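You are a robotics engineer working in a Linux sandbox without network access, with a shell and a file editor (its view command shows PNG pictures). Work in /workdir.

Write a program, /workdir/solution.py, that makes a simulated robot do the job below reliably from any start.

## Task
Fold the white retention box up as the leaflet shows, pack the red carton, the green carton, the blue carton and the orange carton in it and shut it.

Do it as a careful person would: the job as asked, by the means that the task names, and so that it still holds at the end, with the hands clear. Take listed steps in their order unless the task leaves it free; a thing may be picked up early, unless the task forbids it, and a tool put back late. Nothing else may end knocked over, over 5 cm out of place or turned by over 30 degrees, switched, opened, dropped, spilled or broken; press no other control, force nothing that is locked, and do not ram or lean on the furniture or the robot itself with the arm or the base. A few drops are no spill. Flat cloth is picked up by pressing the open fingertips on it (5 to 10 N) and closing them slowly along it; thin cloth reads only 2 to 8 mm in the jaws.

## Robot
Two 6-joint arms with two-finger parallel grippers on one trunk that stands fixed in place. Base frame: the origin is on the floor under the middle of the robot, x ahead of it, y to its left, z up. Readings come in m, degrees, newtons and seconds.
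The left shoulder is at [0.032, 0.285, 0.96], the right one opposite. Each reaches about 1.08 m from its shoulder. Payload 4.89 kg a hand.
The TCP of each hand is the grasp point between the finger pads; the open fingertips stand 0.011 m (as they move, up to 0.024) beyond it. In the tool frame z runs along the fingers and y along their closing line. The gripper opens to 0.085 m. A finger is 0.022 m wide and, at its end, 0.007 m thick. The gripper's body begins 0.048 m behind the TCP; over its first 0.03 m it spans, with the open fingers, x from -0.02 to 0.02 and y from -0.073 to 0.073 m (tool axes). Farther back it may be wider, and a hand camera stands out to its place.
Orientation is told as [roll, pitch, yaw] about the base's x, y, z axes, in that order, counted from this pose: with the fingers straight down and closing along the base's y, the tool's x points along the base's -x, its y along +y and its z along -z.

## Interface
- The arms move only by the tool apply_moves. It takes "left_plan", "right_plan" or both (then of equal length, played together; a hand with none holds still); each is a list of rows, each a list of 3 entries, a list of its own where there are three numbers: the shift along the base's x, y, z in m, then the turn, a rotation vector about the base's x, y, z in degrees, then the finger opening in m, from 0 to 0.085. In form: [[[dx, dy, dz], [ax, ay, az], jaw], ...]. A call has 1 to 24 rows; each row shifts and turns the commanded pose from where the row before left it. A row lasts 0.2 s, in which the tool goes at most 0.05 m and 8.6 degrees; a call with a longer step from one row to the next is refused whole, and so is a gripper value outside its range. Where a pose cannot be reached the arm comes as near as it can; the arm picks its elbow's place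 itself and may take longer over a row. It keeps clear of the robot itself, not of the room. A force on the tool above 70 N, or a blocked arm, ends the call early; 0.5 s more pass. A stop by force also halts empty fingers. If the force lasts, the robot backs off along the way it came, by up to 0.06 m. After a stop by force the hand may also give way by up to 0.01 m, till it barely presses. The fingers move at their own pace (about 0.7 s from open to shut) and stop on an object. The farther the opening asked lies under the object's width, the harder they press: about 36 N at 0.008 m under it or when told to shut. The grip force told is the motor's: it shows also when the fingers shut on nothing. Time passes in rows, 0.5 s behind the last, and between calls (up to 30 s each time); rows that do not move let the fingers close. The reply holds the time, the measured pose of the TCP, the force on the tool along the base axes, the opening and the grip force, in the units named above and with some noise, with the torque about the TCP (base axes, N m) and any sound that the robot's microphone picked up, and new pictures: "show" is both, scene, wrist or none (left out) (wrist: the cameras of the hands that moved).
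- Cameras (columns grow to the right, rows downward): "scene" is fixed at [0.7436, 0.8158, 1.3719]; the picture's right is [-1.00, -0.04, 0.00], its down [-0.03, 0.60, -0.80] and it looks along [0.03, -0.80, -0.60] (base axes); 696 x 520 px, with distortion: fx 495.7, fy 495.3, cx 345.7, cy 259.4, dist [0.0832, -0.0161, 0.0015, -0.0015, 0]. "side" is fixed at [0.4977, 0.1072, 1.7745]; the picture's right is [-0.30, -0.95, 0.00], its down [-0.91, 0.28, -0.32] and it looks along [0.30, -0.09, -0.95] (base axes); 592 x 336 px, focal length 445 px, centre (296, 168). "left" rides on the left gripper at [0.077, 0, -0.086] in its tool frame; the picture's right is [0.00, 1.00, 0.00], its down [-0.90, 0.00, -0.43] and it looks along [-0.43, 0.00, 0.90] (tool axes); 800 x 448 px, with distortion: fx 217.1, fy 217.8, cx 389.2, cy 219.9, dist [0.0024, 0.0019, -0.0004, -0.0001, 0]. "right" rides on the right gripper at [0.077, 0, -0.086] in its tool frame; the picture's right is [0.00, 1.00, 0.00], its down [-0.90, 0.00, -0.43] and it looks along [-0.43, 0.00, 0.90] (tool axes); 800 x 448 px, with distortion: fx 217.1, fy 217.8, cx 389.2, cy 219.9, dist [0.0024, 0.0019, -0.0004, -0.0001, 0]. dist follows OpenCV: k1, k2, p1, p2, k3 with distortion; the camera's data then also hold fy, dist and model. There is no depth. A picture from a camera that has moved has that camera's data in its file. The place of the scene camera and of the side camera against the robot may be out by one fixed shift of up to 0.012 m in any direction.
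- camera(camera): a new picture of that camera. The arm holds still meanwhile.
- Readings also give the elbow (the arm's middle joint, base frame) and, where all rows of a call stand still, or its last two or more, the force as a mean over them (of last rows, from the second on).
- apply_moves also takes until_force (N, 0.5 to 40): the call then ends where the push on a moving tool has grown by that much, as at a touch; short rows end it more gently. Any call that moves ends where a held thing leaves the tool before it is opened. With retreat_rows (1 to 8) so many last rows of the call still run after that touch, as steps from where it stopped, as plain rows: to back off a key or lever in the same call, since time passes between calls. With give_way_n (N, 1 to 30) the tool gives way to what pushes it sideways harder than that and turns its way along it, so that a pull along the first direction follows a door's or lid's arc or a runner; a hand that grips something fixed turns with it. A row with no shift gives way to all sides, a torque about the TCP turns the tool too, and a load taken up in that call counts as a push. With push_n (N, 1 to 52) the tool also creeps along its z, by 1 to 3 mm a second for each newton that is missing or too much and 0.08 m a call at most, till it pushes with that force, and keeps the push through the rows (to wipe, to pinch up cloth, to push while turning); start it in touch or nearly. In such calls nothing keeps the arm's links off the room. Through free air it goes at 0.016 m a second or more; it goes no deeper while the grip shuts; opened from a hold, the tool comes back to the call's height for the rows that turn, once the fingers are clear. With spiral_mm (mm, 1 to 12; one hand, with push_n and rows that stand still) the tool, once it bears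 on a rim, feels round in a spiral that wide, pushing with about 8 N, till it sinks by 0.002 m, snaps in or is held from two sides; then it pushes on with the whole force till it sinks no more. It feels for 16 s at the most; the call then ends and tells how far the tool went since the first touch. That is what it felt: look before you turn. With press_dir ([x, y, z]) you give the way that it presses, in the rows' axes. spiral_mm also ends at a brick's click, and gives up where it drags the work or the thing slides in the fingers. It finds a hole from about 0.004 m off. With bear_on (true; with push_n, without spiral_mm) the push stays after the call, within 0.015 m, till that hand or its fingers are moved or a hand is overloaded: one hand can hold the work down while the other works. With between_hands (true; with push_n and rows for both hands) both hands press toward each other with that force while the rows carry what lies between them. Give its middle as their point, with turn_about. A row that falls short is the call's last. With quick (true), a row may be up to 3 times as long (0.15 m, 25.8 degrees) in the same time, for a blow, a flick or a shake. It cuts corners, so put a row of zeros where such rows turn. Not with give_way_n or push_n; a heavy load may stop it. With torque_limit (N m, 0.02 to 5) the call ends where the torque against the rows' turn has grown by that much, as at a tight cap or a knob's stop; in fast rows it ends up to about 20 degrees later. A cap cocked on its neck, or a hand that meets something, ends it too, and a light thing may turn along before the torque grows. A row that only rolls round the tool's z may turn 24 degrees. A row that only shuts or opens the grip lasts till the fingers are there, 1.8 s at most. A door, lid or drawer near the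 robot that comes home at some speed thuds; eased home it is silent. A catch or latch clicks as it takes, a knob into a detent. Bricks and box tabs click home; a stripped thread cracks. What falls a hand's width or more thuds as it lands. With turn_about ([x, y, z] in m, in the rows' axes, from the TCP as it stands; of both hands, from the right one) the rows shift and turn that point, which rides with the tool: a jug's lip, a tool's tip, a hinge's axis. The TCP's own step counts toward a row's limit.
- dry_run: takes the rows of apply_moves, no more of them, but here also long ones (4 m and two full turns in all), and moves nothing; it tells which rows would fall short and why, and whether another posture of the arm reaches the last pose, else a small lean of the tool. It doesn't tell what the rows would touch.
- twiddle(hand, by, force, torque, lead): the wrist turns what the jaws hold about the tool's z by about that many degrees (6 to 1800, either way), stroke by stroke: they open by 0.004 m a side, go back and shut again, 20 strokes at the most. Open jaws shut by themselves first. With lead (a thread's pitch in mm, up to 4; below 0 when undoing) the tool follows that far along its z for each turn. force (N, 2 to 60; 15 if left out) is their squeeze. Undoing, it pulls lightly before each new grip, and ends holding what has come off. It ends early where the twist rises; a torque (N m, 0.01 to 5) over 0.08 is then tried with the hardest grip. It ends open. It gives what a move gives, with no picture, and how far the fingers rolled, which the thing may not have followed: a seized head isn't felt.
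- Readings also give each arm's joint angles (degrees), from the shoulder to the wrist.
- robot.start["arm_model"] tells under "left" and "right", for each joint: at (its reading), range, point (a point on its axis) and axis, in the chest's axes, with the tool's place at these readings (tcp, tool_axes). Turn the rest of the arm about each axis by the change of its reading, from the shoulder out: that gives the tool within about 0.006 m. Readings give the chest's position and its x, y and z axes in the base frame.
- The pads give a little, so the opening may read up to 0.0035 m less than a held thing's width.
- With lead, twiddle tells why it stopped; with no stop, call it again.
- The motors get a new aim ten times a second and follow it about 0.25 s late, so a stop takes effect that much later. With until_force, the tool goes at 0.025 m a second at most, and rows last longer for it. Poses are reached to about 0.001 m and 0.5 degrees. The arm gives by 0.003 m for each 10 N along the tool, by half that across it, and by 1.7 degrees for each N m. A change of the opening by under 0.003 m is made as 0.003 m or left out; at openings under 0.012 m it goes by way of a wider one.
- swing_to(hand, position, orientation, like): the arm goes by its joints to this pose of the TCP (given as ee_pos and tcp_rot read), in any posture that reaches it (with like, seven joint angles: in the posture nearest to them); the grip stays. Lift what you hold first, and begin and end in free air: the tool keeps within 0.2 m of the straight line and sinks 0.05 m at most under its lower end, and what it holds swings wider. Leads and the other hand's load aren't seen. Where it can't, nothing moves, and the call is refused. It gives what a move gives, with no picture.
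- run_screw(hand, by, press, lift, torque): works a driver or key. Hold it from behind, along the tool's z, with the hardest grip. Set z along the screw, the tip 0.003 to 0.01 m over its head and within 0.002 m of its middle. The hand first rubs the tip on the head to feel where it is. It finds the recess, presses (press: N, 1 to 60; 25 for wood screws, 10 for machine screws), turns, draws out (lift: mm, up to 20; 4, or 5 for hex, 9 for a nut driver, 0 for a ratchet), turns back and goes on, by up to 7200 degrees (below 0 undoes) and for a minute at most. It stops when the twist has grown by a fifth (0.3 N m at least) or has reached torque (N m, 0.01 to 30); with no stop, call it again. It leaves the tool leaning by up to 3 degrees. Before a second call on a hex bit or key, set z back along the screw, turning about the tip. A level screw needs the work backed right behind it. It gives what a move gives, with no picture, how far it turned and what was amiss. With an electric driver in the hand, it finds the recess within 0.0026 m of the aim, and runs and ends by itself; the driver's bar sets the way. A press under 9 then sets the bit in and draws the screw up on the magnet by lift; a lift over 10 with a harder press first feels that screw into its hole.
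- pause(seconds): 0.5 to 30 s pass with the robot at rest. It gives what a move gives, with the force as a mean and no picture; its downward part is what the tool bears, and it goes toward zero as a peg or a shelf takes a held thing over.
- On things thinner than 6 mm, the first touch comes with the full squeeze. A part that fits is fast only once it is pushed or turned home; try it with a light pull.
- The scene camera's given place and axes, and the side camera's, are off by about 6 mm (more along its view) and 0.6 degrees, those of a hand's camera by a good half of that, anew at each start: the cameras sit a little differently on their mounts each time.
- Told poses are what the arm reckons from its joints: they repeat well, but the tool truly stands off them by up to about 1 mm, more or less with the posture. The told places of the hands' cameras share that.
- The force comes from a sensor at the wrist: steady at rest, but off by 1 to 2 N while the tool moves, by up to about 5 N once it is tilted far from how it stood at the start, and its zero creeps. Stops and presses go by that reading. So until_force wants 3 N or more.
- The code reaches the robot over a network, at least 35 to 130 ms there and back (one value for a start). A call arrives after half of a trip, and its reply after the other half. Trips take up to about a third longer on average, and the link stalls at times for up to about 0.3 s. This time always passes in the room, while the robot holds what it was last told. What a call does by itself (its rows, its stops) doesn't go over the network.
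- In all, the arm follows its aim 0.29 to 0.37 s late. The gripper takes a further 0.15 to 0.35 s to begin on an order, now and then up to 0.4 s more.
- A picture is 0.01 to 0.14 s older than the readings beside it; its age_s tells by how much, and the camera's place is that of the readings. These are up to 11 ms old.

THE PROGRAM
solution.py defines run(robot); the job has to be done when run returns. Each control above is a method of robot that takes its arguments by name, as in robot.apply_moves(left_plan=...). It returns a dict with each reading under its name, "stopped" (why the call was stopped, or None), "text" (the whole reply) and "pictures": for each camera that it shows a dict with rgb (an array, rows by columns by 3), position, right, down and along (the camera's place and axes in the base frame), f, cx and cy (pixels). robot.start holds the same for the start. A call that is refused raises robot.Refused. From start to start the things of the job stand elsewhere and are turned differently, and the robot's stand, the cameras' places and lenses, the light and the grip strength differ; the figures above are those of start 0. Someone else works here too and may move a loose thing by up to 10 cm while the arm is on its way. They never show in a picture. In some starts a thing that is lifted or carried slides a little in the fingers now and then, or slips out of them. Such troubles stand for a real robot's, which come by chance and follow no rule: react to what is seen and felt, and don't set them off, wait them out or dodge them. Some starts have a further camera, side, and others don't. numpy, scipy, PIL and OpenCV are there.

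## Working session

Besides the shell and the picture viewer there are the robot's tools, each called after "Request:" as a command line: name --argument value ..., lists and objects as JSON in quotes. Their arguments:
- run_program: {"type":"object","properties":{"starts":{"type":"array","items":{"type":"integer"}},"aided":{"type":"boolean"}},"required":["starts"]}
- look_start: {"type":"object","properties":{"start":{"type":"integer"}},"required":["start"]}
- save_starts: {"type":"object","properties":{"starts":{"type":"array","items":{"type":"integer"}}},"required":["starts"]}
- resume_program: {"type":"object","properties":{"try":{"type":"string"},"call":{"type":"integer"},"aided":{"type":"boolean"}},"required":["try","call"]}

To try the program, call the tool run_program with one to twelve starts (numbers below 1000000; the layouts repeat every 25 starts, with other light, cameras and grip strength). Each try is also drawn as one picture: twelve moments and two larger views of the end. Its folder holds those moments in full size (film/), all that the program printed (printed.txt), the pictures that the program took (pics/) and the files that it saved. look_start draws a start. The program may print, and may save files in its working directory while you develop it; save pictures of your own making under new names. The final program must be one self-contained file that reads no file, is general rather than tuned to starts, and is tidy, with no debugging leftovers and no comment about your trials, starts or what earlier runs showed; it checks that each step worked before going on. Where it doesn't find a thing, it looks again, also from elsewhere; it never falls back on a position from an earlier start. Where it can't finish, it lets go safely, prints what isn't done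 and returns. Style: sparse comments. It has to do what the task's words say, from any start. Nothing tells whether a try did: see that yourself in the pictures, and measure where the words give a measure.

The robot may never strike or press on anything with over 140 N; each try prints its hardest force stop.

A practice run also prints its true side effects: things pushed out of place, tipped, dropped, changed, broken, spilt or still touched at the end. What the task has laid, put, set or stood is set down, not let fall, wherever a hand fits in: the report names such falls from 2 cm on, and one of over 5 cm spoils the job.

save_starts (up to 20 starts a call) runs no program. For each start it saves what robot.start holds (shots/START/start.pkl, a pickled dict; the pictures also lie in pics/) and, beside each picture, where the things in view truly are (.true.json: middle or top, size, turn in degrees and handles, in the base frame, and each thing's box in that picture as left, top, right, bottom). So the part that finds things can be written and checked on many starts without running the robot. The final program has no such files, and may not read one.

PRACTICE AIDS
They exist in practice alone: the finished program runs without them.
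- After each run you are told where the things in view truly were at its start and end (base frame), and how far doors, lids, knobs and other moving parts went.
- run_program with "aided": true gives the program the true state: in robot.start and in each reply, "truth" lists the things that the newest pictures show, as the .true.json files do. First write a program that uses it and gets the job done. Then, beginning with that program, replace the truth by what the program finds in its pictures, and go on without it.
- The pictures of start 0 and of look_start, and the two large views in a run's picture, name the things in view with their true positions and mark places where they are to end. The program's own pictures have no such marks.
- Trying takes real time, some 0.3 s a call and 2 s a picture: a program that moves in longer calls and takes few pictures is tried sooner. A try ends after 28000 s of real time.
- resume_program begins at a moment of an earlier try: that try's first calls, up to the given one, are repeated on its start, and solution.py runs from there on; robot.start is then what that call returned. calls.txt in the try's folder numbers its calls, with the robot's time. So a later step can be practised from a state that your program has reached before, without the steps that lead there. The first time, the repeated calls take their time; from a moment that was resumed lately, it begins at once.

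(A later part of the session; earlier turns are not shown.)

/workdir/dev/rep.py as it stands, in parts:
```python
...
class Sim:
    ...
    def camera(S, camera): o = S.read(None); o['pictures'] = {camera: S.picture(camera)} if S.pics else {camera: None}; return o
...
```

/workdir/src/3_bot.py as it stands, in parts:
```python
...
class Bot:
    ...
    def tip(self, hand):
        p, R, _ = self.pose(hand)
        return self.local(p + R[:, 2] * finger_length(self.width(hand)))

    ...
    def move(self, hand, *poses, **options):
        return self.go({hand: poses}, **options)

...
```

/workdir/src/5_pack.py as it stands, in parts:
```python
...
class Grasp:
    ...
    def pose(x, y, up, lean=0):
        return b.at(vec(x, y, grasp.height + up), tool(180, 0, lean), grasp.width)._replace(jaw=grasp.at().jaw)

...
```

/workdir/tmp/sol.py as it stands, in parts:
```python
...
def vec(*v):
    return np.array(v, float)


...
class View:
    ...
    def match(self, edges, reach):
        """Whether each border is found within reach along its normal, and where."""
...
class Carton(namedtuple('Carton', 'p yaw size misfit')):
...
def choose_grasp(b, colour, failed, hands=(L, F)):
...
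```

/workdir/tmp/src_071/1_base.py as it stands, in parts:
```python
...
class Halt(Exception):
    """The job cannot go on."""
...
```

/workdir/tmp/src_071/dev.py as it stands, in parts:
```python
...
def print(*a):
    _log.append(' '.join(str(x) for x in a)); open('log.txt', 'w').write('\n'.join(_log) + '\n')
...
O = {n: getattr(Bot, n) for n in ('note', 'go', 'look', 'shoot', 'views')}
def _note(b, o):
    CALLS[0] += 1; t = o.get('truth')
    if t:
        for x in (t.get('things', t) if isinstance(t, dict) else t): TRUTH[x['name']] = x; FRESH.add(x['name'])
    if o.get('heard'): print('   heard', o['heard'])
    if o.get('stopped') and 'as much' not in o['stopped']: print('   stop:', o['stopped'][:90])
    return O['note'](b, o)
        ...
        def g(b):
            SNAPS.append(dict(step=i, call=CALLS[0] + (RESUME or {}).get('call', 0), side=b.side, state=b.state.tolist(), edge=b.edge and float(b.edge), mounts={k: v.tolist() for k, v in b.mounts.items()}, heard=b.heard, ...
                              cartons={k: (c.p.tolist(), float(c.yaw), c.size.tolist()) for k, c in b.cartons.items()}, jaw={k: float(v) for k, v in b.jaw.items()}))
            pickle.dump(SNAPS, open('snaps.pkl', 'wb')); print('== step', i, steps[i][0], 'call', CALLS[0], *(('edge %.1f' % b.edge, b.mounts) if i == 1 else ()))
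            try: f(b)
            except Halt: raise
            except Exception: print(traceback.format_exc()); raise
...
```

```bash
cd /workdir; grep -n -B6 -A8 "stop:\|!!" runs/073_start300/log.txt | cut -c1-170 | head -50; echo; grep -c "!!" runs/073*/log.txt | tr '\n' ' '; grep -h "Stopped\|heard" runs/073*/log.txt | sort | uniq -c | cut -c1-150; awk '/== step 12/{p=1} /== step 14/{p=0} p' runs/073_start309/log.txt | grep "carton\|^L" | cut -c1-140
```

```text
65-  . hold 137 r tip [-19.9 -16.2  14.7] F [ 0.8 -0.5  3.1] w 0.0
66-  . hold 138 r tip [-19.7 -15.8   6.8] F [-5.9 -1.6 31.8] w 0.0
67-L20 hold t=278 [628.6 -21.6  -2. ] sup 0.84 cpu 0
68-  . fold_ear 140 l tip [119.8 111.4  66.4] F [-0.7 -0.3 -0.6] w 50.5
69-  . fold_ear 141 l tip [119.8 111.   32.9] F [-0.6  0.9 -0.8] w 50.5
70-  . fold_ear 142 l tip [118.9 111.2  32.5] F [-0.3  0.3 -0.3] w 6.5
71:   stop: stopped in row 24 (right hand): the force on the tool passed its limit at 70 N (the readin
72:  !! Blocked stopped in row 24 (right hand): the force on the tool passed its limit at 70 N ( in fold_ear
73-  . fold_ear 143 l tip [54.3 45.  32.8] F [-1.1  0.4  1.4] w 2.7
74-L21 attempt t=304 [628.7 -20.    0.1] sup 0.89 cpu 1 far=83 FBE=70
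75-  . hold 152 r tip [-19.8 -15.   13.4] F [ 1.1 -0.1  2.9] w 0.0
76-  . hold 153 r tip [-19.4 -14.9   6.8] F [-5.8 -1.6 31.8] w 0.0
77-L22 hold t=313 [628.9 -19.9   0.1] sup 0.84 cpu 0
78-  . fold_ear 155 l tip [47.7 89.5 65.8] F [-0.9  0.5 -0.7] w 49.8
79-  . fold_ear 156 l tip [47.6 89.1 33.3] F [-0.8  0.  -0.3] w 49.8
80-  . fold_ear 157 l tip [47.1 88.9 32.5] F [-1.   0.2 -0.6] w 5.3
81-  . fold_ear 158 l tip [69.9 29.3 30.8] F [-0.5 -4.4 -0.6] w 8.7
82:   stop: stopped in row 10 (left hand): the held thing left the tool; the commanded pose is now the
83-  . fold_ear 162 l tip [44.8 72.2 35.9] F [-0.7 -0.2 -0.3] w 25.1
84-  . fold_ear 164 l tip [-116.6  112.5   66.1] F [-1.   0.3 -0.7] w 50.2
85-  . fold_ear 165 l tip [-115.8  113.1   33.8] F [-0.8  0.1 -0.4] w 50.2
86-  . fold_ear 166 l tip [-116.2  113.9   32.8] F [-0.7 -0.6  0.2] w 5.3
87-  . fold_ear 168 l tip [-71.1  29.8  32.9] F [-0.2 -4.4  0.8] w 7.2
88:   stop: stopped in row 10 (left hand): the held thing left the tool; the commanded pose is now the
89-  . fold_ear 172 l tip [-43.5  70.2  34.4] F [-0.  -0.2  0. ] w 25.1
90-L23 attempt t=374 [630.5 -18.8   1.3] sup 0.89 cpu 1 near=83 NBE=90 far=83 FBE=88
91-== step 5 fold and lock the front wall call 178
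92-  . slide_by_wall 179 r tip [ 91.7 -14.5  61.9] F [-0.4  0.9  0.8] w 42.9
93-  . slide_by_wall 180 r tip [ 91.1 -15.4  30.3] F [-0.5  0.8  1.1] w 42.9
94-  . slide_by_wall 181 r tip [ 91.  -15.2  29.3] F [-0.6  1.   0.8] w 3.0
95-  . slide 182 r tip [ 91.5 -14.6  29.2] F [0.  0.5 0.6] w 2.7
96-  . slide_by_wall 183 r tip [ 91.4 -14.6  30. ] F [-0.1  0.5  0.8] w 30.0
--
108-  . roll_over 207 r tip [-30.6 -83.6  93.7] F [ 1.1 -2.2  3.2] w 0.0
109-  . roll_over 208 r tip [-29.1 -63.4  69.9] F [ 0.7 -2.  10.7] w 0.0
110-  . roll_over 209 r tip [-29.3 -57.2  56.6] F [-0.6 -6.9 14.4] w 0.0
111-  . roll_over 211 r tip [-31.5 -37.2  26.9] F [0.4 1.9 7.2] w 0.0
112-  . tuck 214 r tip [ -49.8 -125.6   74.7] F [ 1.9 -0.9  4.5] w 58.5
113-  . tuck 215 r tip [-50.2 -58.   50.4] F [ 0.5 -1.8  4.2] w 51.7
114:   stop: stopped in row 13 (right hand): the held thing left the tool; the commanded pose is now th
115-  . tuck 217 r tip [-49.6 -60.8  27.2] F [-1.8  1.3  3.6] w 38.0
116-  . tuck 218 r tip [-49.  -65.4  14.3] F [0.  0.5 4.7] w 27.4
117-  . tuck 219 r tip [-49.4 -73.9  15.1] F [ 4.6 -0.2  1.2] w 9.1
118-  . tuck 220 r tip [-49.4 -73.8  15.1] F [4.5 0.1 0.9] w 9.1
119-  . seat 221 l tip [ 47.8 -71.8  73.7] F [-0.9 -0.1 -1.6] w 0.0
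120-  . seat 223 l tip [ 50.1 -72.3  56.9] F [-7.8  2.4 21. ] w 0.0
121-  . seat 224 r tip [-50.  -73.4  15.7] F [2.  0.1 0.9] w 9.1
122-   heard click, click
--
134-  . hold 249 r tip [ 12.4 -10.1  14.6] F [ 0.3 -1.1  2.1] w 0.0

runs/073_start300/log.txt:1 runs/073_start301/log.txt:1 runs/073_start302/log.txt:0 runs/073_start303/log.txt:0 runs/073_start304/log.txt:0 runs/073_start305/log.txt:0 runs/073_start306/log.txt:0 runs/073_start307/log.txt:2 runs/073_start308/log.txt:0 runs/073_start309/log.txt:0 runs/073_start310/log.txt:0 runs/073_start311/log.txt:0      12    heard click, click
== step 12 pack the blue carton call 372
  carton blue (array([840.4, 400.8]), 79, 21, np.float64(0.5)) None
L45 pack t=821 [634.3 -19.2  -0.6] sup 0.79 cpu 0
  carton blue (array([595.1, -42.9]), 0, 21, np.float64(1.2)) None
== step 13 pack the orange carton call 392
  carton orange (array([732. , 452.8]), 18, 21, np.float64(0.4)) None
L47 pack t=858 [634.5 -19.2  -0.6] sup 0.77 cpu 0
  carton orange (array([672.7, -44.1]), -1, 21, np.float64(0.4)) None
```

View /workdir/runs/073_start309/film.png

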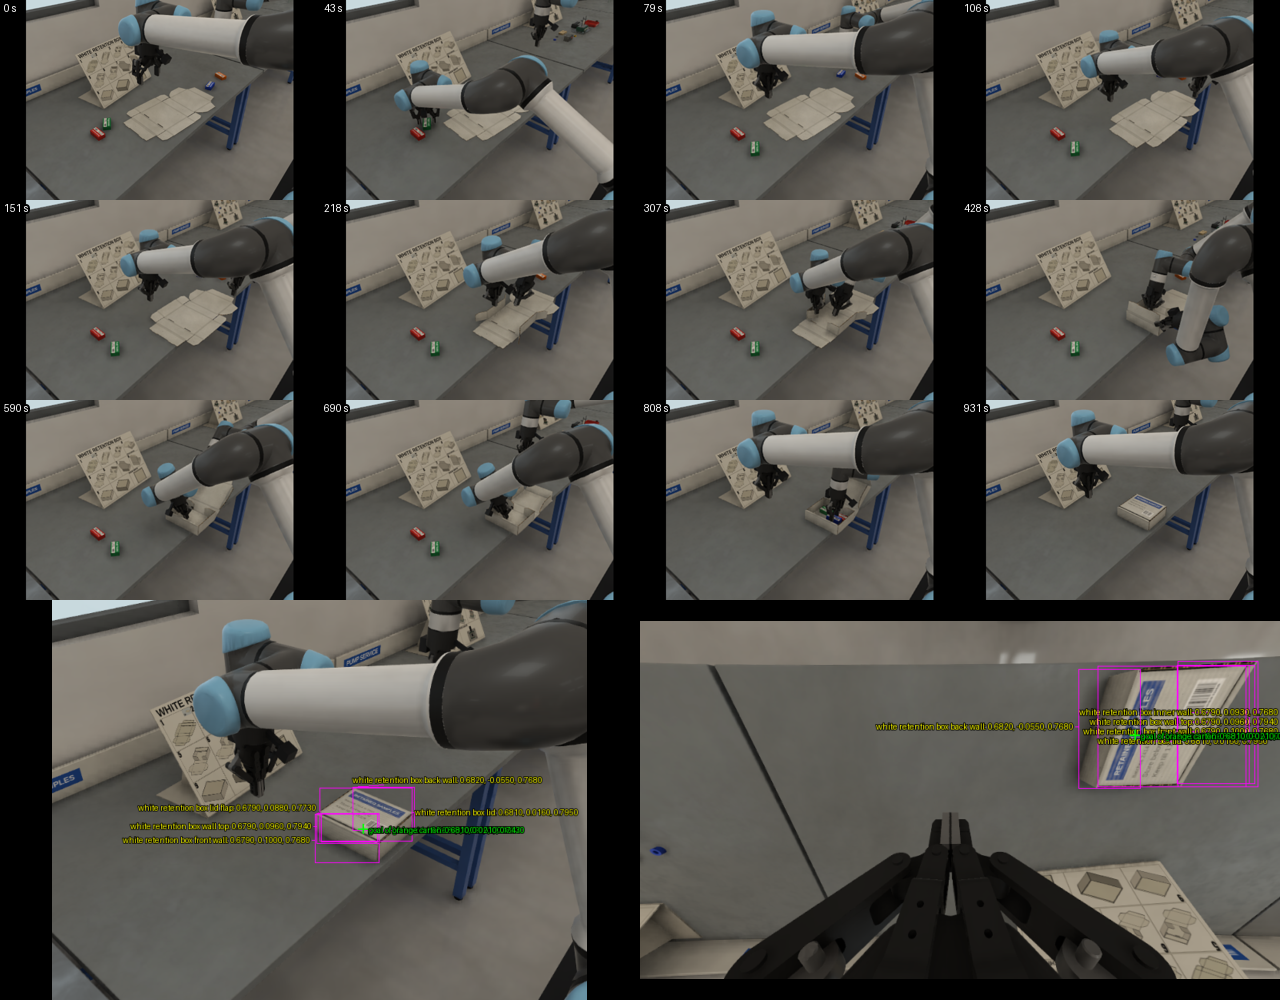

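```bash
cd /workdir; grep -n -B4 -A6 "!!" runs/073_start301/log.txt runs/073_start307/log.txt | cut -d/ -f2- | cut -c1-170; grep -l "passed its limit" runs/*/log.txt | tr '\n' ' '; grep -h -A1 "passed its limit" runs/0[5-7]*/log.txt | grep "!!" | sed 's/.* in //' | sort | uniq -c; sed -i "s/o\['stopped'\]\[:90\])/o['stopped'][:(400 if 'limit' in o['stopped'] else 60)], *((o['text'][:900],) if 'limit' in o['stopped'] else ()))/" src/dev.py; src/build dev stop=5 resume=073_start300:4
```

```text
073_start301/log.txt-11-  . pick 22 l tip [  0.  384.7  90.5] F [-0.2 -0.7  0.5] w 55.9
073_start301/log.txt-12-  . pick 23 l tip [ -1.8 384.4  10.6] F [-0.1 -0.2  0.1] w 55.9
073_start301/log.txt-13-  . pick 24 l tip [ -0.8 384.1   7.3] F [ 0.1 -0.2  0.3] w 34.7
073_start301/log.txt-14-   stop: stopped in row 4 (right hand): the held thing left the tool; the commanded pose is now the
073_start301/log.txt:15:  !! Blocked a carton slipped out of the fingers in carry
073_start301/log.txt-16-  . carry 26 l tip [-42.5 434.8  33.9] F [ 0.2 -0.9 -0.2] w 23.9
073_start301/log.txt-17-  carton orange (array([717. , 391.3]), 52, 21, np.float64(0.6)) None
073_start301/log.txt-18-L7 slide_flat t=52 [748.6 -35.4  -0.6] sup 0.94 cpu 0
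073_start301/log.txt-19-  . slide_flat 40 r tip [ 111.8 -152.1   -0.8] F [-0.   0.6  1. ] w 0.0
073_start301/log.txt-20-  . slide_flat 41 l tip [-139.6  148.5   -0.8] F [ 0.  -0.1  0.3] w 0.0
073_start301/log.txt-21-L8 attempt t=66 [676.1 -17.2  -2.2] sup 0.93 cpu 0
--
073_start307/log.txt-179-  . pick 328 r tip [ 103.  -382.    90.8] F [-0.1 -0.6  0.7] w 56.3
073_start307/log.txt-180-  . pick 329 r tip [ 103.5 -382.1   10.6] F [ 0.2 -0.9  1.4] w 56.3
073_start307/log.txt-181-  . pick 330 r tip [ 103.  -380.9    7.2] F [ 0.5 -1.   1.4] w 35.1
073_start307/log.txt-182-   stop: stopped in row 11 (left hand): the held thing left the tool; the commanded pose is now the
073_start307/log.txt:183:  !! Blocked a carton slipped out of the fingers in carry
073_start307/log.txt-184-  . carry 332 r tip [  49.6 -183.2   34. ] F [ 0.7 -0.5  0.9] w 26.4
073_start307/log.txt-185-L38 pack t=693 [625.1 -20.1  -0.4] sup 0.82 cpu 1
073_start307/log.txt-186-  carton green (array([ 690. , -266.1]), 141, 21, np.float64(1.5)) None
073_start307/log.txt-187-  grasp green right 0 56.0 7 8.0
073_start307/log.txt-188-  . hover 344 r tip [  67.  -245.3   99.1] F [ 0.  -0.3  0.8] w 85.3
073_start307/log.txt-189-  carton green (array([ 690.1, -267. ]), 141, 21, np.float64(1.0)) None
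--
073_start307/log.txt-205-  . pick 365 l tip [132.8 446.6  90.3] F [-0.2  0.7  0.7] w 56.0
073_start307/log.txt-206-  . pick 366 l tip [132.9 446.7  10.1] F [-0.4  0.5  0.9] w 56.0
073_start307/log.txt-207-  . pick 367 l tip [132.9 446.8   6.8] F [-0.3  0.6  0.9] w 35.1
073_start307/log.txt-208-   stop: stopped in row 5 (right hand): the held thing left the tool; the commanded pose is now the
073_start307/log.txt:209:  !! Blocked a carton slipped out of the fingers in carry
073_start307/log.txt-210-  . carry 370 l tip [-31.7 -26.5  74.8] F [-0.2  0.6  0.3] w 26.1
073_start307/log.txt-211-L42 pack t=758 [625.4 -20.2  -0.4] sup 0.81 cpu 0
073_start307/log.txt-212-  carton blue (array([661.6, -48.3]), 0, 21, np.float64(1.3)) None
073_start307/log.txt-213-  grasp blue right 0 44.0 13 6.7
073_start307/log.txt-214-  . rest 381 l tip [ 91.5 351.7 245.2] F [-0.6  0.5 -0.2] w 0.0
073_start307/log.txt-215-  . hover 382 r tip [ 36.5 -27.7 109.3] F [-0.   0.5  1.1] w 85.3
runs/010_start19/log.txt runs/012_start19/log.txt runs/013_start19/log.txt runs/019_start19/log.txt runs/034_start0/log.txt runs/036_start0/log.txt runs/036_start19/log.txt runs/036_start5/log.txt runs/042_start7/log.txt runs/043_start0/log.txt runs/073_start300/log.txt       1 fold_ear
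/workdir/runs/073_start300 call 135
```

Request:
resume_program --try "073_start300" --call 135 --aided true

```text
start 300: the program ran to its end; ended at 343 s after 29 calls; force stops 0; side effects: none; picture: runs/074_start300/film.png
truly, at the start (base frame, m): white retention box middle [0.758, -0.028, 0.741], turned -41.0 degrees; red carton middle [0.907, 0.421, 0.75], turned 113.0 degrees; white retention box inside top [0.759, -0.027, 0.743], turned -41.0 degrees; green carton middle [0.845, 0.325, 0.75], turned -139.0 degrees; blue carton middle [0.665, -0.337, 0.75], turned 31.0 degrees; orange carton middle [0.868, -0.366, 0.75], turned 47.0 degrees; white retention box inner wall middle [0.652, -0.151, 0.741], turned to -0.0 degrees (shut 90.0, open 0.0); white retention box wall top middle [0.671, -0.129, 0.741], turned to -0.0 degrees (shut 90.0, open 0.0); white retention box front wall middle [0.691, -0.106, 0.741], turned to -0.0 degrees (shut 90.0, open 0.0); white retention box left front ear middle [0.602, -0.029, 0.741], turned to -0.0 degrees (shut 90.0, open 0.0); white retention box right front ear middle [0.78, -0.183, 0.741], turned to -0.0 degrees (shut 90.0, open 0.0); white retention box left back ear middle [0.736, 0.126, 0.741], turned to 0.0 degrees (shut 90.0, open 0.0); white retention box left side middle [0.669, 0.049, 0.741], turned to -0.0 degrees (shut 90.0, open 0.0); white retention box left lid wing middle [0.811, 0.197, 0.741], turned to 0.0 degrees (shut 90.0, open 0.0); white retention box right side middle [0.848, -0.106, 0.741], turned to -0.0 degrees (shut 90.0, open 0.0); white retention box back wall middle [0.826, 0.05, 0.741], turned to -0.0 degrees (shut 90.0, open 0.0)
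truly, at the end (base frame, m): white retention box middle [0.631, -0.022, 0.741], turned -3.0 degrees; red carton middle [0.907, 0.421, 0.75], turned 113.0 degrees; white retention box inside top [0.631, -0.02, 0.743], turned -3.0 degrees; green carton middle [0.75, 0.47, 0.75], turned -139.0 degrees; blue carton middle [0.665, -0.337, 0.75], turned 31.0 degrees; orange carton middle [0.868, -0.366, 0.75], turned 47.0 degrees; white retention box right front ear middle [0.691, -0.101, 0.77], turned to 85.2 degrees (shut 90.0, open 0.0); white retention box front wall middle [0.625, -0.125, 0.742], turned to 0.1 degrees (shut 90.0, open 0.0); white retention box left front ear middle [0.562, -0.094, 0.771], turned to 84.2 degrees (shut 90.0, open 0.0); white retention box wall top middle [0.623, -0.155, 0.742], turned to 0.0 degrees (shut 90.0, open 0.0); white retention box lid middle [0.643, 0.179, 0.741], turned to -0.0 degrees (shut 90.0, open 0.0); white retention box right back ear middle [0.7, 0.049, 0.77], turned to 87.2 degrees (shut 90.0, open 0.0); white retention box inner wall middle [0.622, -0.184, 0.742], turned to 0.0 degrees (shut 90.0, open 0.0); white retention box back wall middle [0.637, 0.081, 0.742], turned to 0.0 degrees (shut 90.0, open 0.0); white retention box left back ear middle [0.571, 0.056, 0.771], turned to 88.8 degrees (shut 90.0, open 0.0); white retention box right lid wing middle [0.75, 0.176, 0.742], turned to 1.2 degrees (shut 90.0, open 0.0)
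truly, parts that move: white retention box inner wall turns from 90 (shut) to 0 (open) degrees: -0 at the start, -0 to -0 on the way, 0 at the end; white retention box wall top turns from 90 (shut) to 0 (open) degrees: -0 at the start, -0 to -0 on the way, 0 at the end; white retention box front wall turns from 90 (shut) to 0 (open) degrees: -0 at the start, -0 to 1.7 on the way, 0.1 at the end; white retention box left front ear turns from 90 (shut) to 0 (open) degrees: -0 at the start, -63.2 to 144.7 on the way, 84.2 at the end; white retention box right front ear turns from 90 (shut) to 0 (open) degrees: -0 at the start, -69.4 to 150.3 on the way, 85.2 at the end; white retention box left back ear turns from 90 (shut) to 0 (open) degrees: 0 at the start, -63.2 to 152.1 on the way, 88.8 at the end; white retention box left side turns from 90 (shut) to 0 (open) degrees: -0 at the start, -0.3 to 156.3 on the way, 84.3 at the end; white retention box left lid wing turns from 90 (shut) to 0 (open) degrees: 0 at the start, 0 to 0 on the way, 0 at the end
```

```bash
cd /workdir; sed -n 140,146p runs/073_start300/calls.txt; grep -n "fold_ear\|hold\|stop" runs/074_start300/log.txt | cut -c1-130 | head; cat > solution.py <<'E'
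def run(robot):
    s = robot.start
    print(s['stopped']); print(s['text'][:1500])
    for c in ('scene','left','right'): robot.camera(camera=c)
E
```

```text
140 284.2 s apply_moves
141 286.4 s apply_moves
142 288.4 s apply_moves
143 293.8 s apply_moves
144 296.5 s apply_moves
145 298.1 s apply_moves
146 299.6 s apply_moves
2:  . hold 2 r tip [-19.6 -15.4  13.5] F [0.7 0.  2.9] w 0.0
3:  . hold 3 r tip [-19.3 -14.8   6.3] F [-6.3 -1.7 31.4] w 0.0
4:L0 hold t=277 [629.  -21.6  -2. ] sup 0.83 cpu 0 err [-0.   0.4 -0. ]
5:  . fold_ear 6 l tip [119.7 111.1  66.3] F [-0.4 -0.  -0.1] w 50.5
6:  . fold_ear 7 l tip [119.4 110.5  33.3] F [-1.   0.1  0.7] w 50.5
7:  . fold_ear 8 l tip [119.1 111.8  33.2] F [ 0.4 -0.1 -0.5] w 6.5
8:  . fold_ear 10 l tip [68.1 32.4 32.9] F [ 0.3  0.7 -0.7] w 6.8
9:  . fold_ear 13 l tip [43.6 72.9 33.3] F [-0.8 -0.8 -0.4] w 24.7
10:  . fold_ear 15 l tip [-116.2  112.9   65.7] F [-0.6  0.3  0. ] w 49.8
11:  . fold_ear 16 l tip [-115.8  112.7   33.3] F [-0.5 -0.2  0.3] w 49.8
```

Request:
resume_program --try "073_start300" --call 143

```text
start 300: the program ran to its end; ended at 294 s after 3 calls; force stops 1, the hardest at 70 N; side effects: ret box is still touched; ret box right back ear is still touched; picture: runs/075_start300/film.png
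truly, at the start (base frame, m): white retention box middle [0.758, -0.028, 0.741], turned -41.0 degrees; red carton middle [0.907, 0.421, 0.75], turned 113.0 degrees; white retention box inside top [0.759, -0.027, 0.743], turned -41.0 degrees; green carton middle [0.845, 0.325, 0.75], turned -139.0 degrees; blue carton middle [0.665, -0.337, 0.75], turned 31.0 degrees; orange carton middle [0.868, -0.366, 0.75], turned 47.0 degrees; white retention box inner wall middle [0.652, -0.151, 0.741], turned to -0.0 degrees (shut 90.0, open 0.0); white retention box wall top middle [0.671, -0.129, 0.741], turned to -0.0 degrees (shut 90.0, open 0.0); white retention box front wall middle [0.691, -0.106, 0.741], turned to -0.0 degrees (shut 90.0, open 0.0); white retention box left front ear middle [0.602, -0.029, 0.741], turned to -0.0 degrees (shut 90.0, open 0.0); white retention box right front ear middle [0.78, -0.183, 0.741], turned to -0.0 degrees (shut 90.0, open 0.0); white retention box left back ear middle [0.736, 0.126, 0.741], turned to 0.0 degrees (shut 90.0, open 0.0); white retention box left side middle [0.669, 0.049, 0.741], turned to -0.0 degrees (shut 90.0, open 0.0); white retention box left lid wing middle [0.811, 0.197, 0.741], turned to 0.0 degrees (shut 90.0, open 0.0); white retention box right side middle [0.848, -0.106, 0.741], turned to -0.0 degrees (shut 90.0, open 0.0); white retention box back wall middle [0.826, 0.05, 0.741], turned to -0.0 degrees (shut 90.0, open 0.0)
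truly, at the end (base frame, m): white retention box middle [0.629, -0.02, 0.741], turned 0.0 degrees; red carton middle [0.907, 0.421, 0.75], turned 113.0 degrees; white retention box inside top [0.629, -0.018, 0.743], turned 0.0 degrees; green carton middle [0.75, 0.47, 0.75], turned -139.0 degrees; orange carton middle [0.868, -0.366, 0.75], turned 47.0 degrees; white retention box right back ear middle [0.698, 0.034, 0.768], turned to 132.4 degrees (shut 90.0, open 0.0); white retention box right side middle [0.72, -0.02, 0.768], turned to 90.9 degrees (shut 90.0, open 0.0); white retention box left front ear middle [0.564, -0.096, 0.77], turned to 84.2 degrees (shut 90.0, open 0.0); white retention box left side middle [0.535, -0.02, 0.768], turned to 85.5 degrees (shut 90.0, open 0.0); white retention box front wall middle [0.629, -0.123, 0.742], turned to 0.2 degrees (shut 90.0, open 0.0); white retention box right front ear middle [0.691, -0.096, 0.768], turned to 85.3 degrees (shut 90.0, open 0.0); white retention box back wall middle [0.628, 0.083, 0.742], turned to 0.0 degrees (shut 90.0, open 0.0); white retention box wall top middle [0.629, -0.153, 0.742], turned to 0.0 degrees (shut 90.0, open 0.0); white retention box inner wall middle [0.629, -0.183, 0.742], turned to 0.0 degrees (shut 90.0, open 0.0); white retention box left back ear middle [0.52, 0.078, 0.767], turned to -31.4 degrees (shut 90.0, open 0.0); white retention box lid middle [0.628, 0.181, 0.742], turned to -0.0 degrees (shut 90.0, open 0.0)
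truly, parts that move: white retention box inner wall turns from 90 (shut) to 0 (open) degrees: -0 at the start, -0 to -0 on the way, 0 at the end; white retention box wall top turns from 90 (shut) to 0 (open) degrees: -0 at the start, -0 to -0 on the way, 0 at the end; white retention box front wall turns from 90 (shut) to 0 (open) degrees: -0 at the start, -0 to 0.2 on the way, 0.2 at the end; white retention box left front ear turns from 90 (shut) to 0 (open) degrees: -0 at the start, -0 to 84.2 on the way, 84.2 at the end; white retention box right front ear turns from 90 (shut) to 0 (open) degrees: -0 at the start, -0 to 85.4 on the way, 85.3 at the end; white retention box left back ear turns from 90 (shut) to 0 (open) degrees: 0 at the start, -31.4 to 0 on the way, -31.4 at the end; white retention box left side turns from 90 (shut) to 0 (open) degrees: -0 at the start, -0 to 85.5 on the way, 85.5 at the end; white retention box left lid wing turns from 90 (shut) to 0 (open) degrees: 0 at the start, 0 to 0 on the way, 0 at the end
stopped in row 24 (right hand): the force on the tool passed its limit at 70 N (the readings are from after the stop); the commanded pose is now the measured one
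time_s: 293.8
left_ee_pos: [0.6845, 0.0214, 0.7978]
left_tcp_rot: [-0.2, -0.3, 42.8]
left_contact_force: [-1.1, 0.4, 1.4]
left_ft_torque: [0.09, -0.18, -0.01]
left_width: 0.0027
left_finger_force: 19.8
left_joint angles: [22.2, 45.4, 0.0, 78.6, 124.3, 90.2, 65.0]
left_elbow: [0.3378, 0.2989, 1.2579]
right_ee_pos: [0.6053, -0.0482, 0.7691]
right_tcp_rot: [-9.0, -27.4, 90.3]
right_contact_force: [-0.6, -0.6, 5.2]
right_ft_torque: [-0.13, 0.24, 0.02]
right_width: 0.0
right_finger_force: 25.7
right_joint angles: [13.7, 38.4, 0.0, 111.7, 166.5, 66.0, -71.0]
right_elbow: [0.3149, -0.3511, 1.293]
left joints allow a turn about the tool's z of: [240.0, -110.0]
chest position: [-0.0002, 0.0001, 0.96]
chest axes: [[1.0, 0.0, 0.0001], [0.0, 1.0, 0.0], [-0.0001, 0.0, 1.0]]
stops so far: 1, the hardest at 70 N
stopped in row 24 (right hand): the force on the tool passed its limit at 70 N (the readings are from after the stop); the commanded pose is now the measured one
```

```bash
cd /workdir; cat > src/x10.py <<'E'
def fork(b, hand, pose, start, top, rest, seconds, lead=6):
    b.move(hand, pose(start, 6), still=2)
    other = F if hand == L else L
    for a in [*np.arange(start + 20, 70, 20), *np.arange(70, top + 1, 6)]:
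        O['go'](b, {hand: [pose(a, 6, lead=lead)]}, still=2)
        print('TR', round(a), b.tip(hand), b.reading[b.real[hand] + '_contact_force'], b.reading[b.real[hand] + '_ft_torque'], '|', b.tip(other), b.reading[b.real[other] + '_contact_force'], b.reading[b.real[other] + '_ft_torque'])
        if a in (112, 130): O['shoot'](b, 'scene', 'side', other)
    raise Halt('traced')
E
src/build dev stop=5 resume=073_start300:4 exp=x10
```

```text
/workdir/runs/073_start300 call 135
```

Request:
resume_program --try "073_start300" --call 135

```text
start 300: the program ran to its end; ended at 325 s after 37 calls; force stops 0; side effects: none; picture: runs/076_start300/film.png
truly, at the start (base frame, m): white retention box middle [0.758, -0.028, 0.741], turned -41.0 degrees; red carton middle [0.907, 0.421, 0.75], turned 113.0 degrees; white retention box inside top [0.759, -0.027, 0.743], turned -41.0 degrees; green carton middle [0.845, 0.325, 0.75], turned -139.0 degrees; blue carton middle [0.665, -0.337, 0.75], turned 31.0 degrees; orange carton middle [0.868, -0.366, 0.75], turned 47.0 degrees; white retention box inner wall middle [0.652, -0.151, 0.741], turned to -0.0 degrees (shut 90.0, open 0.0); white retention box wall top middle [0.671, -0.129, 0.741], turned to -0.0 degrees (shut 90.0, open 0.0); white retention box front wall middle [0.691, -0.106, 0.741], turned to -0.0 degrees (shut 90.0, open 0.0); white retention box left front ear middle [0.602, -0.029, 0.741], turned to -0.0 degrees (shut 90.0, open 0.0); white retention box right front ear middle [0.78, -0.183, 0.741], turned to -0.0 degrees (shut 90.0, open 0.0); white retention box left back ear middle [0.736, 0.126, 0.741], turned to 0.0 degrees (shut 90.0, open 0.0); white retention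 box left side middle [0.669, 0.049, 0.741], turned to -0.0 degrees (shut 90.0, open 0.0); white retention box left lid wing middle [0.811, 0.197, 0.741], turned to 0.0 degrees (shut 90.0, open 0.0); white retention box right side middle [0.848, -0.106, 0.741], turned to -0.0 degrees (shut 90.0, open 0.0); white retention box back wall middle [0.826, 0.05, 0.741], turned to -0.0 degrees (shut 90.0, open 0.0)
truly, at the end (base frame, m): white retention box middle [0.629, -0.025, 0.741], turned -2.0 degrees; red carton middle [0.907, 0.421, 0.75], turned 113.0 degrees; white retention box inside top [0.629, -0.023, 0.743], turned -2.0 degrees; green carton middle [0.75, 0.47, 0.75], turned -139.0 degrees; blue carton middle [0.665, -0.337, 0.75], turned 31.0 degrees; orange carton middle [0.868, -0.366, 0.75], turned 47.0 degrees; white retention box lid flap middle [0.639, 0.27, 0.742], turned to 0.0 degrees (shut 90.0, open 0.0); white retention box right lid wing middle [0.743, 0.176, 0.742], turned to 1.2 degrees (shut 90.0, open 0.0); white retention box inner wall middle [0.623, -0.187, 0.742], turned to 0.0 degrees (shut 90.0, open 0.0); white retention box lid middle [0.635, 0.176, 0.741], turned to -0.0 degrees (shut 90.0, open 0.0); white retention box right front ear middle [0.693, -0.103, 0.773], turned to 85.3 degrees (shut 90.0, open 0.0); white retention box wall top middle [0.624, -0.158, 0.742], turned to 0.0 degrees (shut 90.0, open 0.0); white retention box front wall middle [0.625, -0.128, 0.742], turned to 0.0 degrees (shut 90.0, open 0.0); white retention box left lid wing middle [0.528, 0.183, 0.742], turned to 0.0 degrees (shut 90.0, open 0.0); white retention box right back ear middle [0.699, 0.05, 0.773], turned to 82.0 degrees (shut 90.0,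 open 0.0); white retention box left front ear middle [0.561, -0.099, 0.77], turned to 84.2 degrees (shut 90.0, open 0.0)
truly, parts that move: white retention box inner wall turns from 90 (shut) to 0 (open) degrees: -0 at the start, -0 to -0 on the way, 0 at the end; white retention box wall top turns from 90 (shut) to 0 (open) degrees: -0 at the start, -0 to -0 on the way, 0 at the end; white retention box front wall turns from 90 (shut) to 0 (open) degrees: -0 at the start, -0 to -0 on the way, 0 at the end; white retention box left front ear turns from 90 (shut) to 0 (open) degrees: -0 at the start, -0 to 84.2 on the way, 84.2 at the end; white retention box right front ear turns from 90 (shut) to 0 (open) degrees: -0 at the start, -0 to 85.4 on the way, 85.3 at the end; white retention box left back ear turns from 90 (shut) to 0 (open) degrees: 0 at the start, -31.4 to 0 on the way, -31.4 at the end; white retention box left side turns from 90 (shut) to 0 (open) degrees: -0 at the start, -0 to 85.5 on the way, 85.5 at the end; white retention box left lid wing turns from 90 (shut) to 0 (open) degrees: 0 at the start, 0 to 0 on the way, 0 at the end
```

```bash
cd /workdir; grep "TR\|hold" runs/076_start300/log.txt | cut -c1-200; ls runs/076_start300/pics | tail -14
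```

```text
  . hold 2 r tip [-19.8 -14.7  14.5] F [0.5 0.1 2.9] w 0.0
  . hold 3 r tip [-20.1 -14.7   6.7] F [-6.  -1.8 29.2] w 0.0
L0 hold t=277 [628.7 -21.5  -2. ] sup 0.85 cpu 0
TR -16 [104.5 118.6  33.2] [-0.4, -0.3, -0.8] [0.05, -0.11, 0.01] | [-19.4 -14.8   6.7] [-5.7, -1.0, 35.9] [-0.13, 0.3, 0.05]
TR 4 [ 87.8 119.6  32.8] [-0.2, -0.2, -0.3] [0.04, -0.06, 0.01] | [-19.3 -14.8   6.7] [-5.6, -0.9, 36.0] [-0.15, 0.29, 0.04]
TR 24 [ 72.2 116.1  33.1] [0.1, 0.4, -1.0] [-0.02, -0.01, 0.0] | [-19.3 -14.8   6.7] [-5.3, -1.1, 35.8] [-0.13, 0.28, 0.05]
TR 44 [ 58.7 107.3  33. ] [1.0, -0.9, -1.2] [0.04, -0.01, -0.01] | [-19.2 -14.8   6.7] [-5.4, -1.0, 36.0] [-0.12, 0.27, 0.04]
TR 64 [49.  93.2 33.6] [-0.5, 0.0, -1.1] [0.08, -0.13, 0.0] | [-19.2 -14.8   6.7] [-5.2, -0.7, 35.5] [-0.14, 0.25, 0.03]
TR 70 [47.5 89.6 33.2] [-1.1, 0.6, 0.5] [0.04, -0.08, 0.0] | [-19.  -14.8   6.7] [-4.8, -1.2, 35.8] [-0.12, 0.28, 0.05]
TR 76 [45.9 84.9 32.5] [-1.6, 1.0, 0.6] [-0.04, -0.06, 0.0] | [-19.  -14.8   6.7] [-4.7, -0.9, 35.9] [-0.15, 0.27, 0.04]
TR 82 [44.7 79.3 32.6] [-0.1, 0.0, -0.9] [0.08, -0.05, 0.01] | [-18.9 -14.8   6.7] [-4.4, -0.8, 36.0] [-0.15, 0.29, 0.04]
TR 88 [44.4 74.5 33.3] [-1.0, 0.9, 0.4] [-0.05, -0.07, 0.0] | [-18.9 -14.8   6.7] [-4.6, -0.9, 35.8] [-0.13, 0.25, 0.03]
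TR 94 [44.5 70.3 33.2] [-1.0, 0.0, -0.6] [0.01, -0.06, -0.01] | [-18.9 -14.8   6.7] [-4.4, -0.9, 35.9] [-0.13, 0.27, 0.04]
TR 100 [44.9 65.3 32.8] [-0.5, -0.1, -0.5] [0.06, -0.18, -0.01] | [-18.8 -14.8   6.7] [-4.3, -0.7, 36.0] [-0.17, 0.28, 0.05]
TR 106 [46.7 59.3 32.6] [-0.6, 1.0, -0.9] [-0.08, -0.06, -0.01] | [-18.8 -14.8   6.7] [-4.1, -0.9, 35.8] [-0.13, 0.28, 0.05]
TR 112 [47.5 55.8 32.9] [0.9, 0.7, -1.5] [-0.01, -0.08, -0.01] | [-18.8 -14.8   6.7] [-4.3, -1.1, 36.0] [-0.13, 0.26, 0.04]
TR 118 [49.9 51.5 33.5] [0.3, 0.7, -1.7] [-0.05, -0.17, -0.04] | [-18.9 -14.8   6.4] [-4.2, -0.6, 35.8] [-0.16, 0.25, 0.03]
TR 124 [52.1 47.  33.3] [-0.8, -0.6, -0.7] [0.0, -0.02, -0.03] | [-18.9 -14.8   6.4] [-3.8, -0.6, 35.4] [-0.12, 0.26, 0.04]
TR 130 [55.6 42.6 33.2] [-0.9, 1.0, 0.0] [-0.16, -0.02, -0.01] | [-18.9 -14.8   6.4] [-3.6, -0.7, 35.5] [-0.11, 0.27, 0.05]
TR 136 [58.5 39.6 32.6] [-0.7, -0.1, 0.1] [0.0, -0.11, -0.02] | [-18.9 -14.8   6.4] [-3.5, -0.8, 35.8] [-0.13, 0.28, 0.05]
TR 142 [62.7 36.4 32.9] [-0.5, 0.4, -1.3] [-0.03, -0.08, -0.01] | [-18.8 -14.8   6.4] [-3.5, -0.7, 35.8] [-0.14, 0.27, 0.05]
TR 148 [66.9 33.2 33. ] [-0.5, 0.4, -0.1] [0.04, -0.14, -0.01] | [-18.8 -14.8   6.4] [-3.7, -0.6, 35.7] [-0.15, 0.24, 0.03]
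171_left.json
171_left.png
190_scene.json
190_scene.png
191_side.json
191_side.png
192_right.json
192_right.png
196_scene.json
196_scene.png
197_side.json
197_side.png
198_right.json
198_right.png
```

```bash
cd /workdir; python - <<'E'
from PIL import Image
d='runs/076_start300/pics/'
ims=[Image.open(d+n).convert('RGB') for n in ('190_scene.png','196_scene.png','191_side.png','197_side.png')]
W=Image.new('RGB',(1392,520+400))
W.paste(ims[0],(0,0));W.paste(ims[1],(696,0));W.paste(ims[2].resize((696,395)),(0,520));W.paste(ims[3].resize((696,395)),(696,520));W.save('tmp/m.png')
E
```

```text
(no output)
```

View /workdir/tmp/m.png

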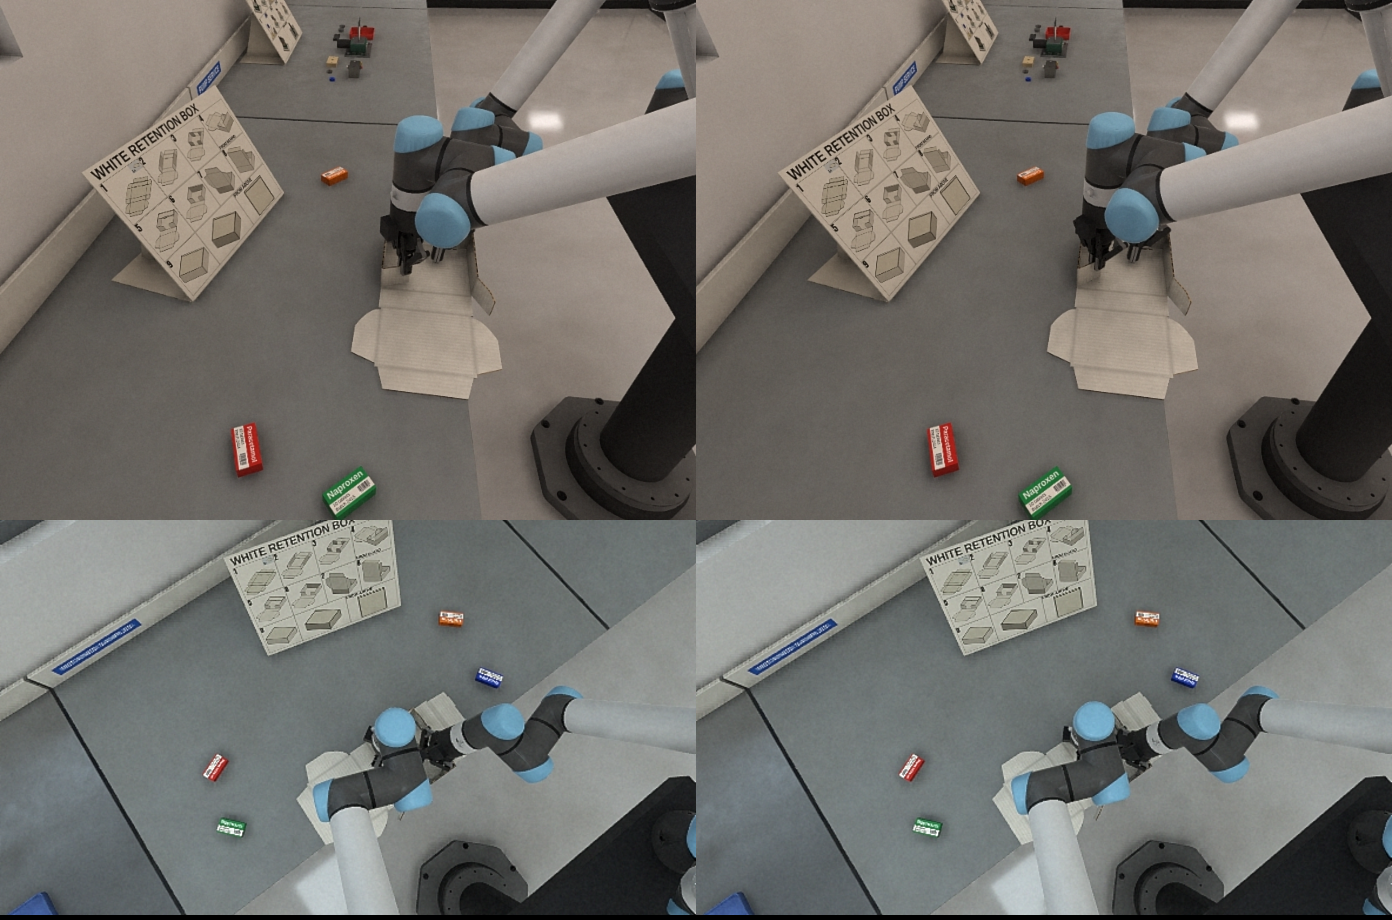

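```bash
cd /workdir; echo "look failures:"; grep -l "look failed" runs/0[5-7]*/log.txt; echo "attempt counts per step (073, 070, 065):"; python - <<'E'
import glob,re,collections,numpy as np
cnt=collections.defaultdict(list); sup=collections.defaultdict(list)
for f in sorted(glob.glob('/workdir/runs/073*/log.txt')+glob.glob('/workdir/runs/070*/log.txt')+glob.glob('/workdir/runs/065*/log.txt')+glob.glob('/workdir/runs/059*/log.txt')):
    step=None;n=0;prev=None
    for l in open(f):
        m=re.match(r'== step (\d+)',l)
        if m:
            if step is not None: cnt[step].append(n)
            step=int(m[1]);n=0
        m=re.match(r'L\d+ (\w+) t=\d+ \[([^\]]*)\] sup ([\d.]+)',l)
        if m:
            n+=m[1] in('attempt','pack'); p=np.array(m[2].split(),float); sup[step].append(float(m[3]))
            if prev is not None and step not in(0,15) and np.hypot(*(p-prev)[:2])>22: print('jump',f.split('/')[3],step,m[1],prev,p)
            prev=p
for s in cnt: print(s, dict(sorted(collections.Counter(cnt[s]).items())), 'min sup', min(sup[s]) if sup[s] else None)
E
src/build final out=tmp/sol.py; python - <<'E'
import sys; sys.path.insert(0,'/workdir/tmp')
from sol import *
class B(Bot):
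    def __init__(s): pass
b=B(); b.state=np.r_[624,-20,0,np.zeros(14)]; b.edge=571
for y in (-200,-320,-450,-560):
    row=[]
    for x in (1000,1040,1080,1110,1140):
        r=[]
        for yaw in (0,45,90,135):
            b.cartons={'red':Carton(vec(x,y,750.5),yaw,vec(66,36,21),0)}
            try: g=choose_grasp(b,'red',[]); r.append('%d'%g.awkward)
            except Blocked: r.append('X')
        row.append('%d:'%x+'/'.join(r))
    print(y,row)
E
```

```text
look failures:
runs/050_start0/log.txt
runs/051_start14/log.txt
runs/053_start16/log.txt
attempt counts per step (073, 070, 065):
jump 059_start125 2 attempt [649.1 -26.3   0.7] [621.3 -22.3  -0.8]
jump 059_start143 2 attempt [699.1 -20.9   3.2] [ 6.732e+02 -2.030e+01 -6.000e-01]
jump 059_start147 2 attempt [645.5 -21.    3. ] [ 6.209e+02 -2.010e+01 -4.000e-01]
jump 065_start208 2 attempt [696.9 -20.4   3.2] [ 6.714e+02 -1.970e+01 -5.000e-01]
jump 065_start221 1 attempt [673.3 -19.6  -1.5] [698.8 -20.5   1.6]
jump 065_start221 2 attempt [699.2 -20.8   1.6] [672.1 -20.4  -0.9]
jump 070_start259 2 attempt [642.  -20.3   2.5] [ 6.195e+02 -1.880e+01 -4.000e-01]
jump 070_start264 2 attempt [700.2 -23.7   4.9] [ 6.728e+02 -2.060e+01 -5.000e-01]
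jump 073_start301 2 attempt [ 6.966e+02 -1.850e+01 -3.000e-01] [672.7 -19.8  -0.8]
jump 073_start304 2 attempt [646.6 -17.3  -1.6] [ 6.245e+02 -1.940e+01 -5.000e-01]
jump 073_start305 2 attempt [647.6 -21.    3.2] [624.3 -19.5  -0.7]
jump 073_start310 2 attempt [641.9 -21.7   2.3] [ 6.198e+02 -2.000e+01 -4.000e-01]
0 {1: 17, 2: 20, 3: 6} min sup 0.5
1 {1: 43} min sup 0.84
2 {1: 2, 2: 10, 3: 31} min sup 0.75
3 {1: 43} min sup 0.77
4 {1: 42, 2: 1} min sup 0.77
5 {1: 13, 2: 29, 4: 1} min sup 0.74
6 {1: 39, 2: 4} min sup 0.72
7 {1: 43} min sup 0.73
8 {1: 43} min sup 0.73
9 {1: 30, 2: 13} min sup 0.73
10 {1: 35, 2: 7} min sup 0.74
11 {1: 35, 2: 6} min sup 0.74
12 {1: 34, 2: 6} min sup 0.75
13 {1: 35, 2: 3, 3: 1} min sup 0.74
14 {1: 38} min sup 0.74
15 {1: 38} min sup 0.75
-200 ['1000:24/24/54/34', '1040:34/34/64/64', '1080:44/54/74/114', '1110:X/X/X/X', '1140:X/X/X/X']
-320 ['1000:12/12/42/24', '1040:24/24/54/34', '1080:34/44/64/84', '1110:44/94/X/124', '1140:X/X/X/X']
-450 ['1000:12/12/42/12', '1040:24/34/54/34', '1080:34/54/64/74', '1110:44/94/74/114', '1140:X/X/X/X']
-560 ['1000:12/24/42/12', '1040:24/44/54/34', '1080:34/84/64/84', '1110:X/X/X/X', '1140:X/X/X/X']
```

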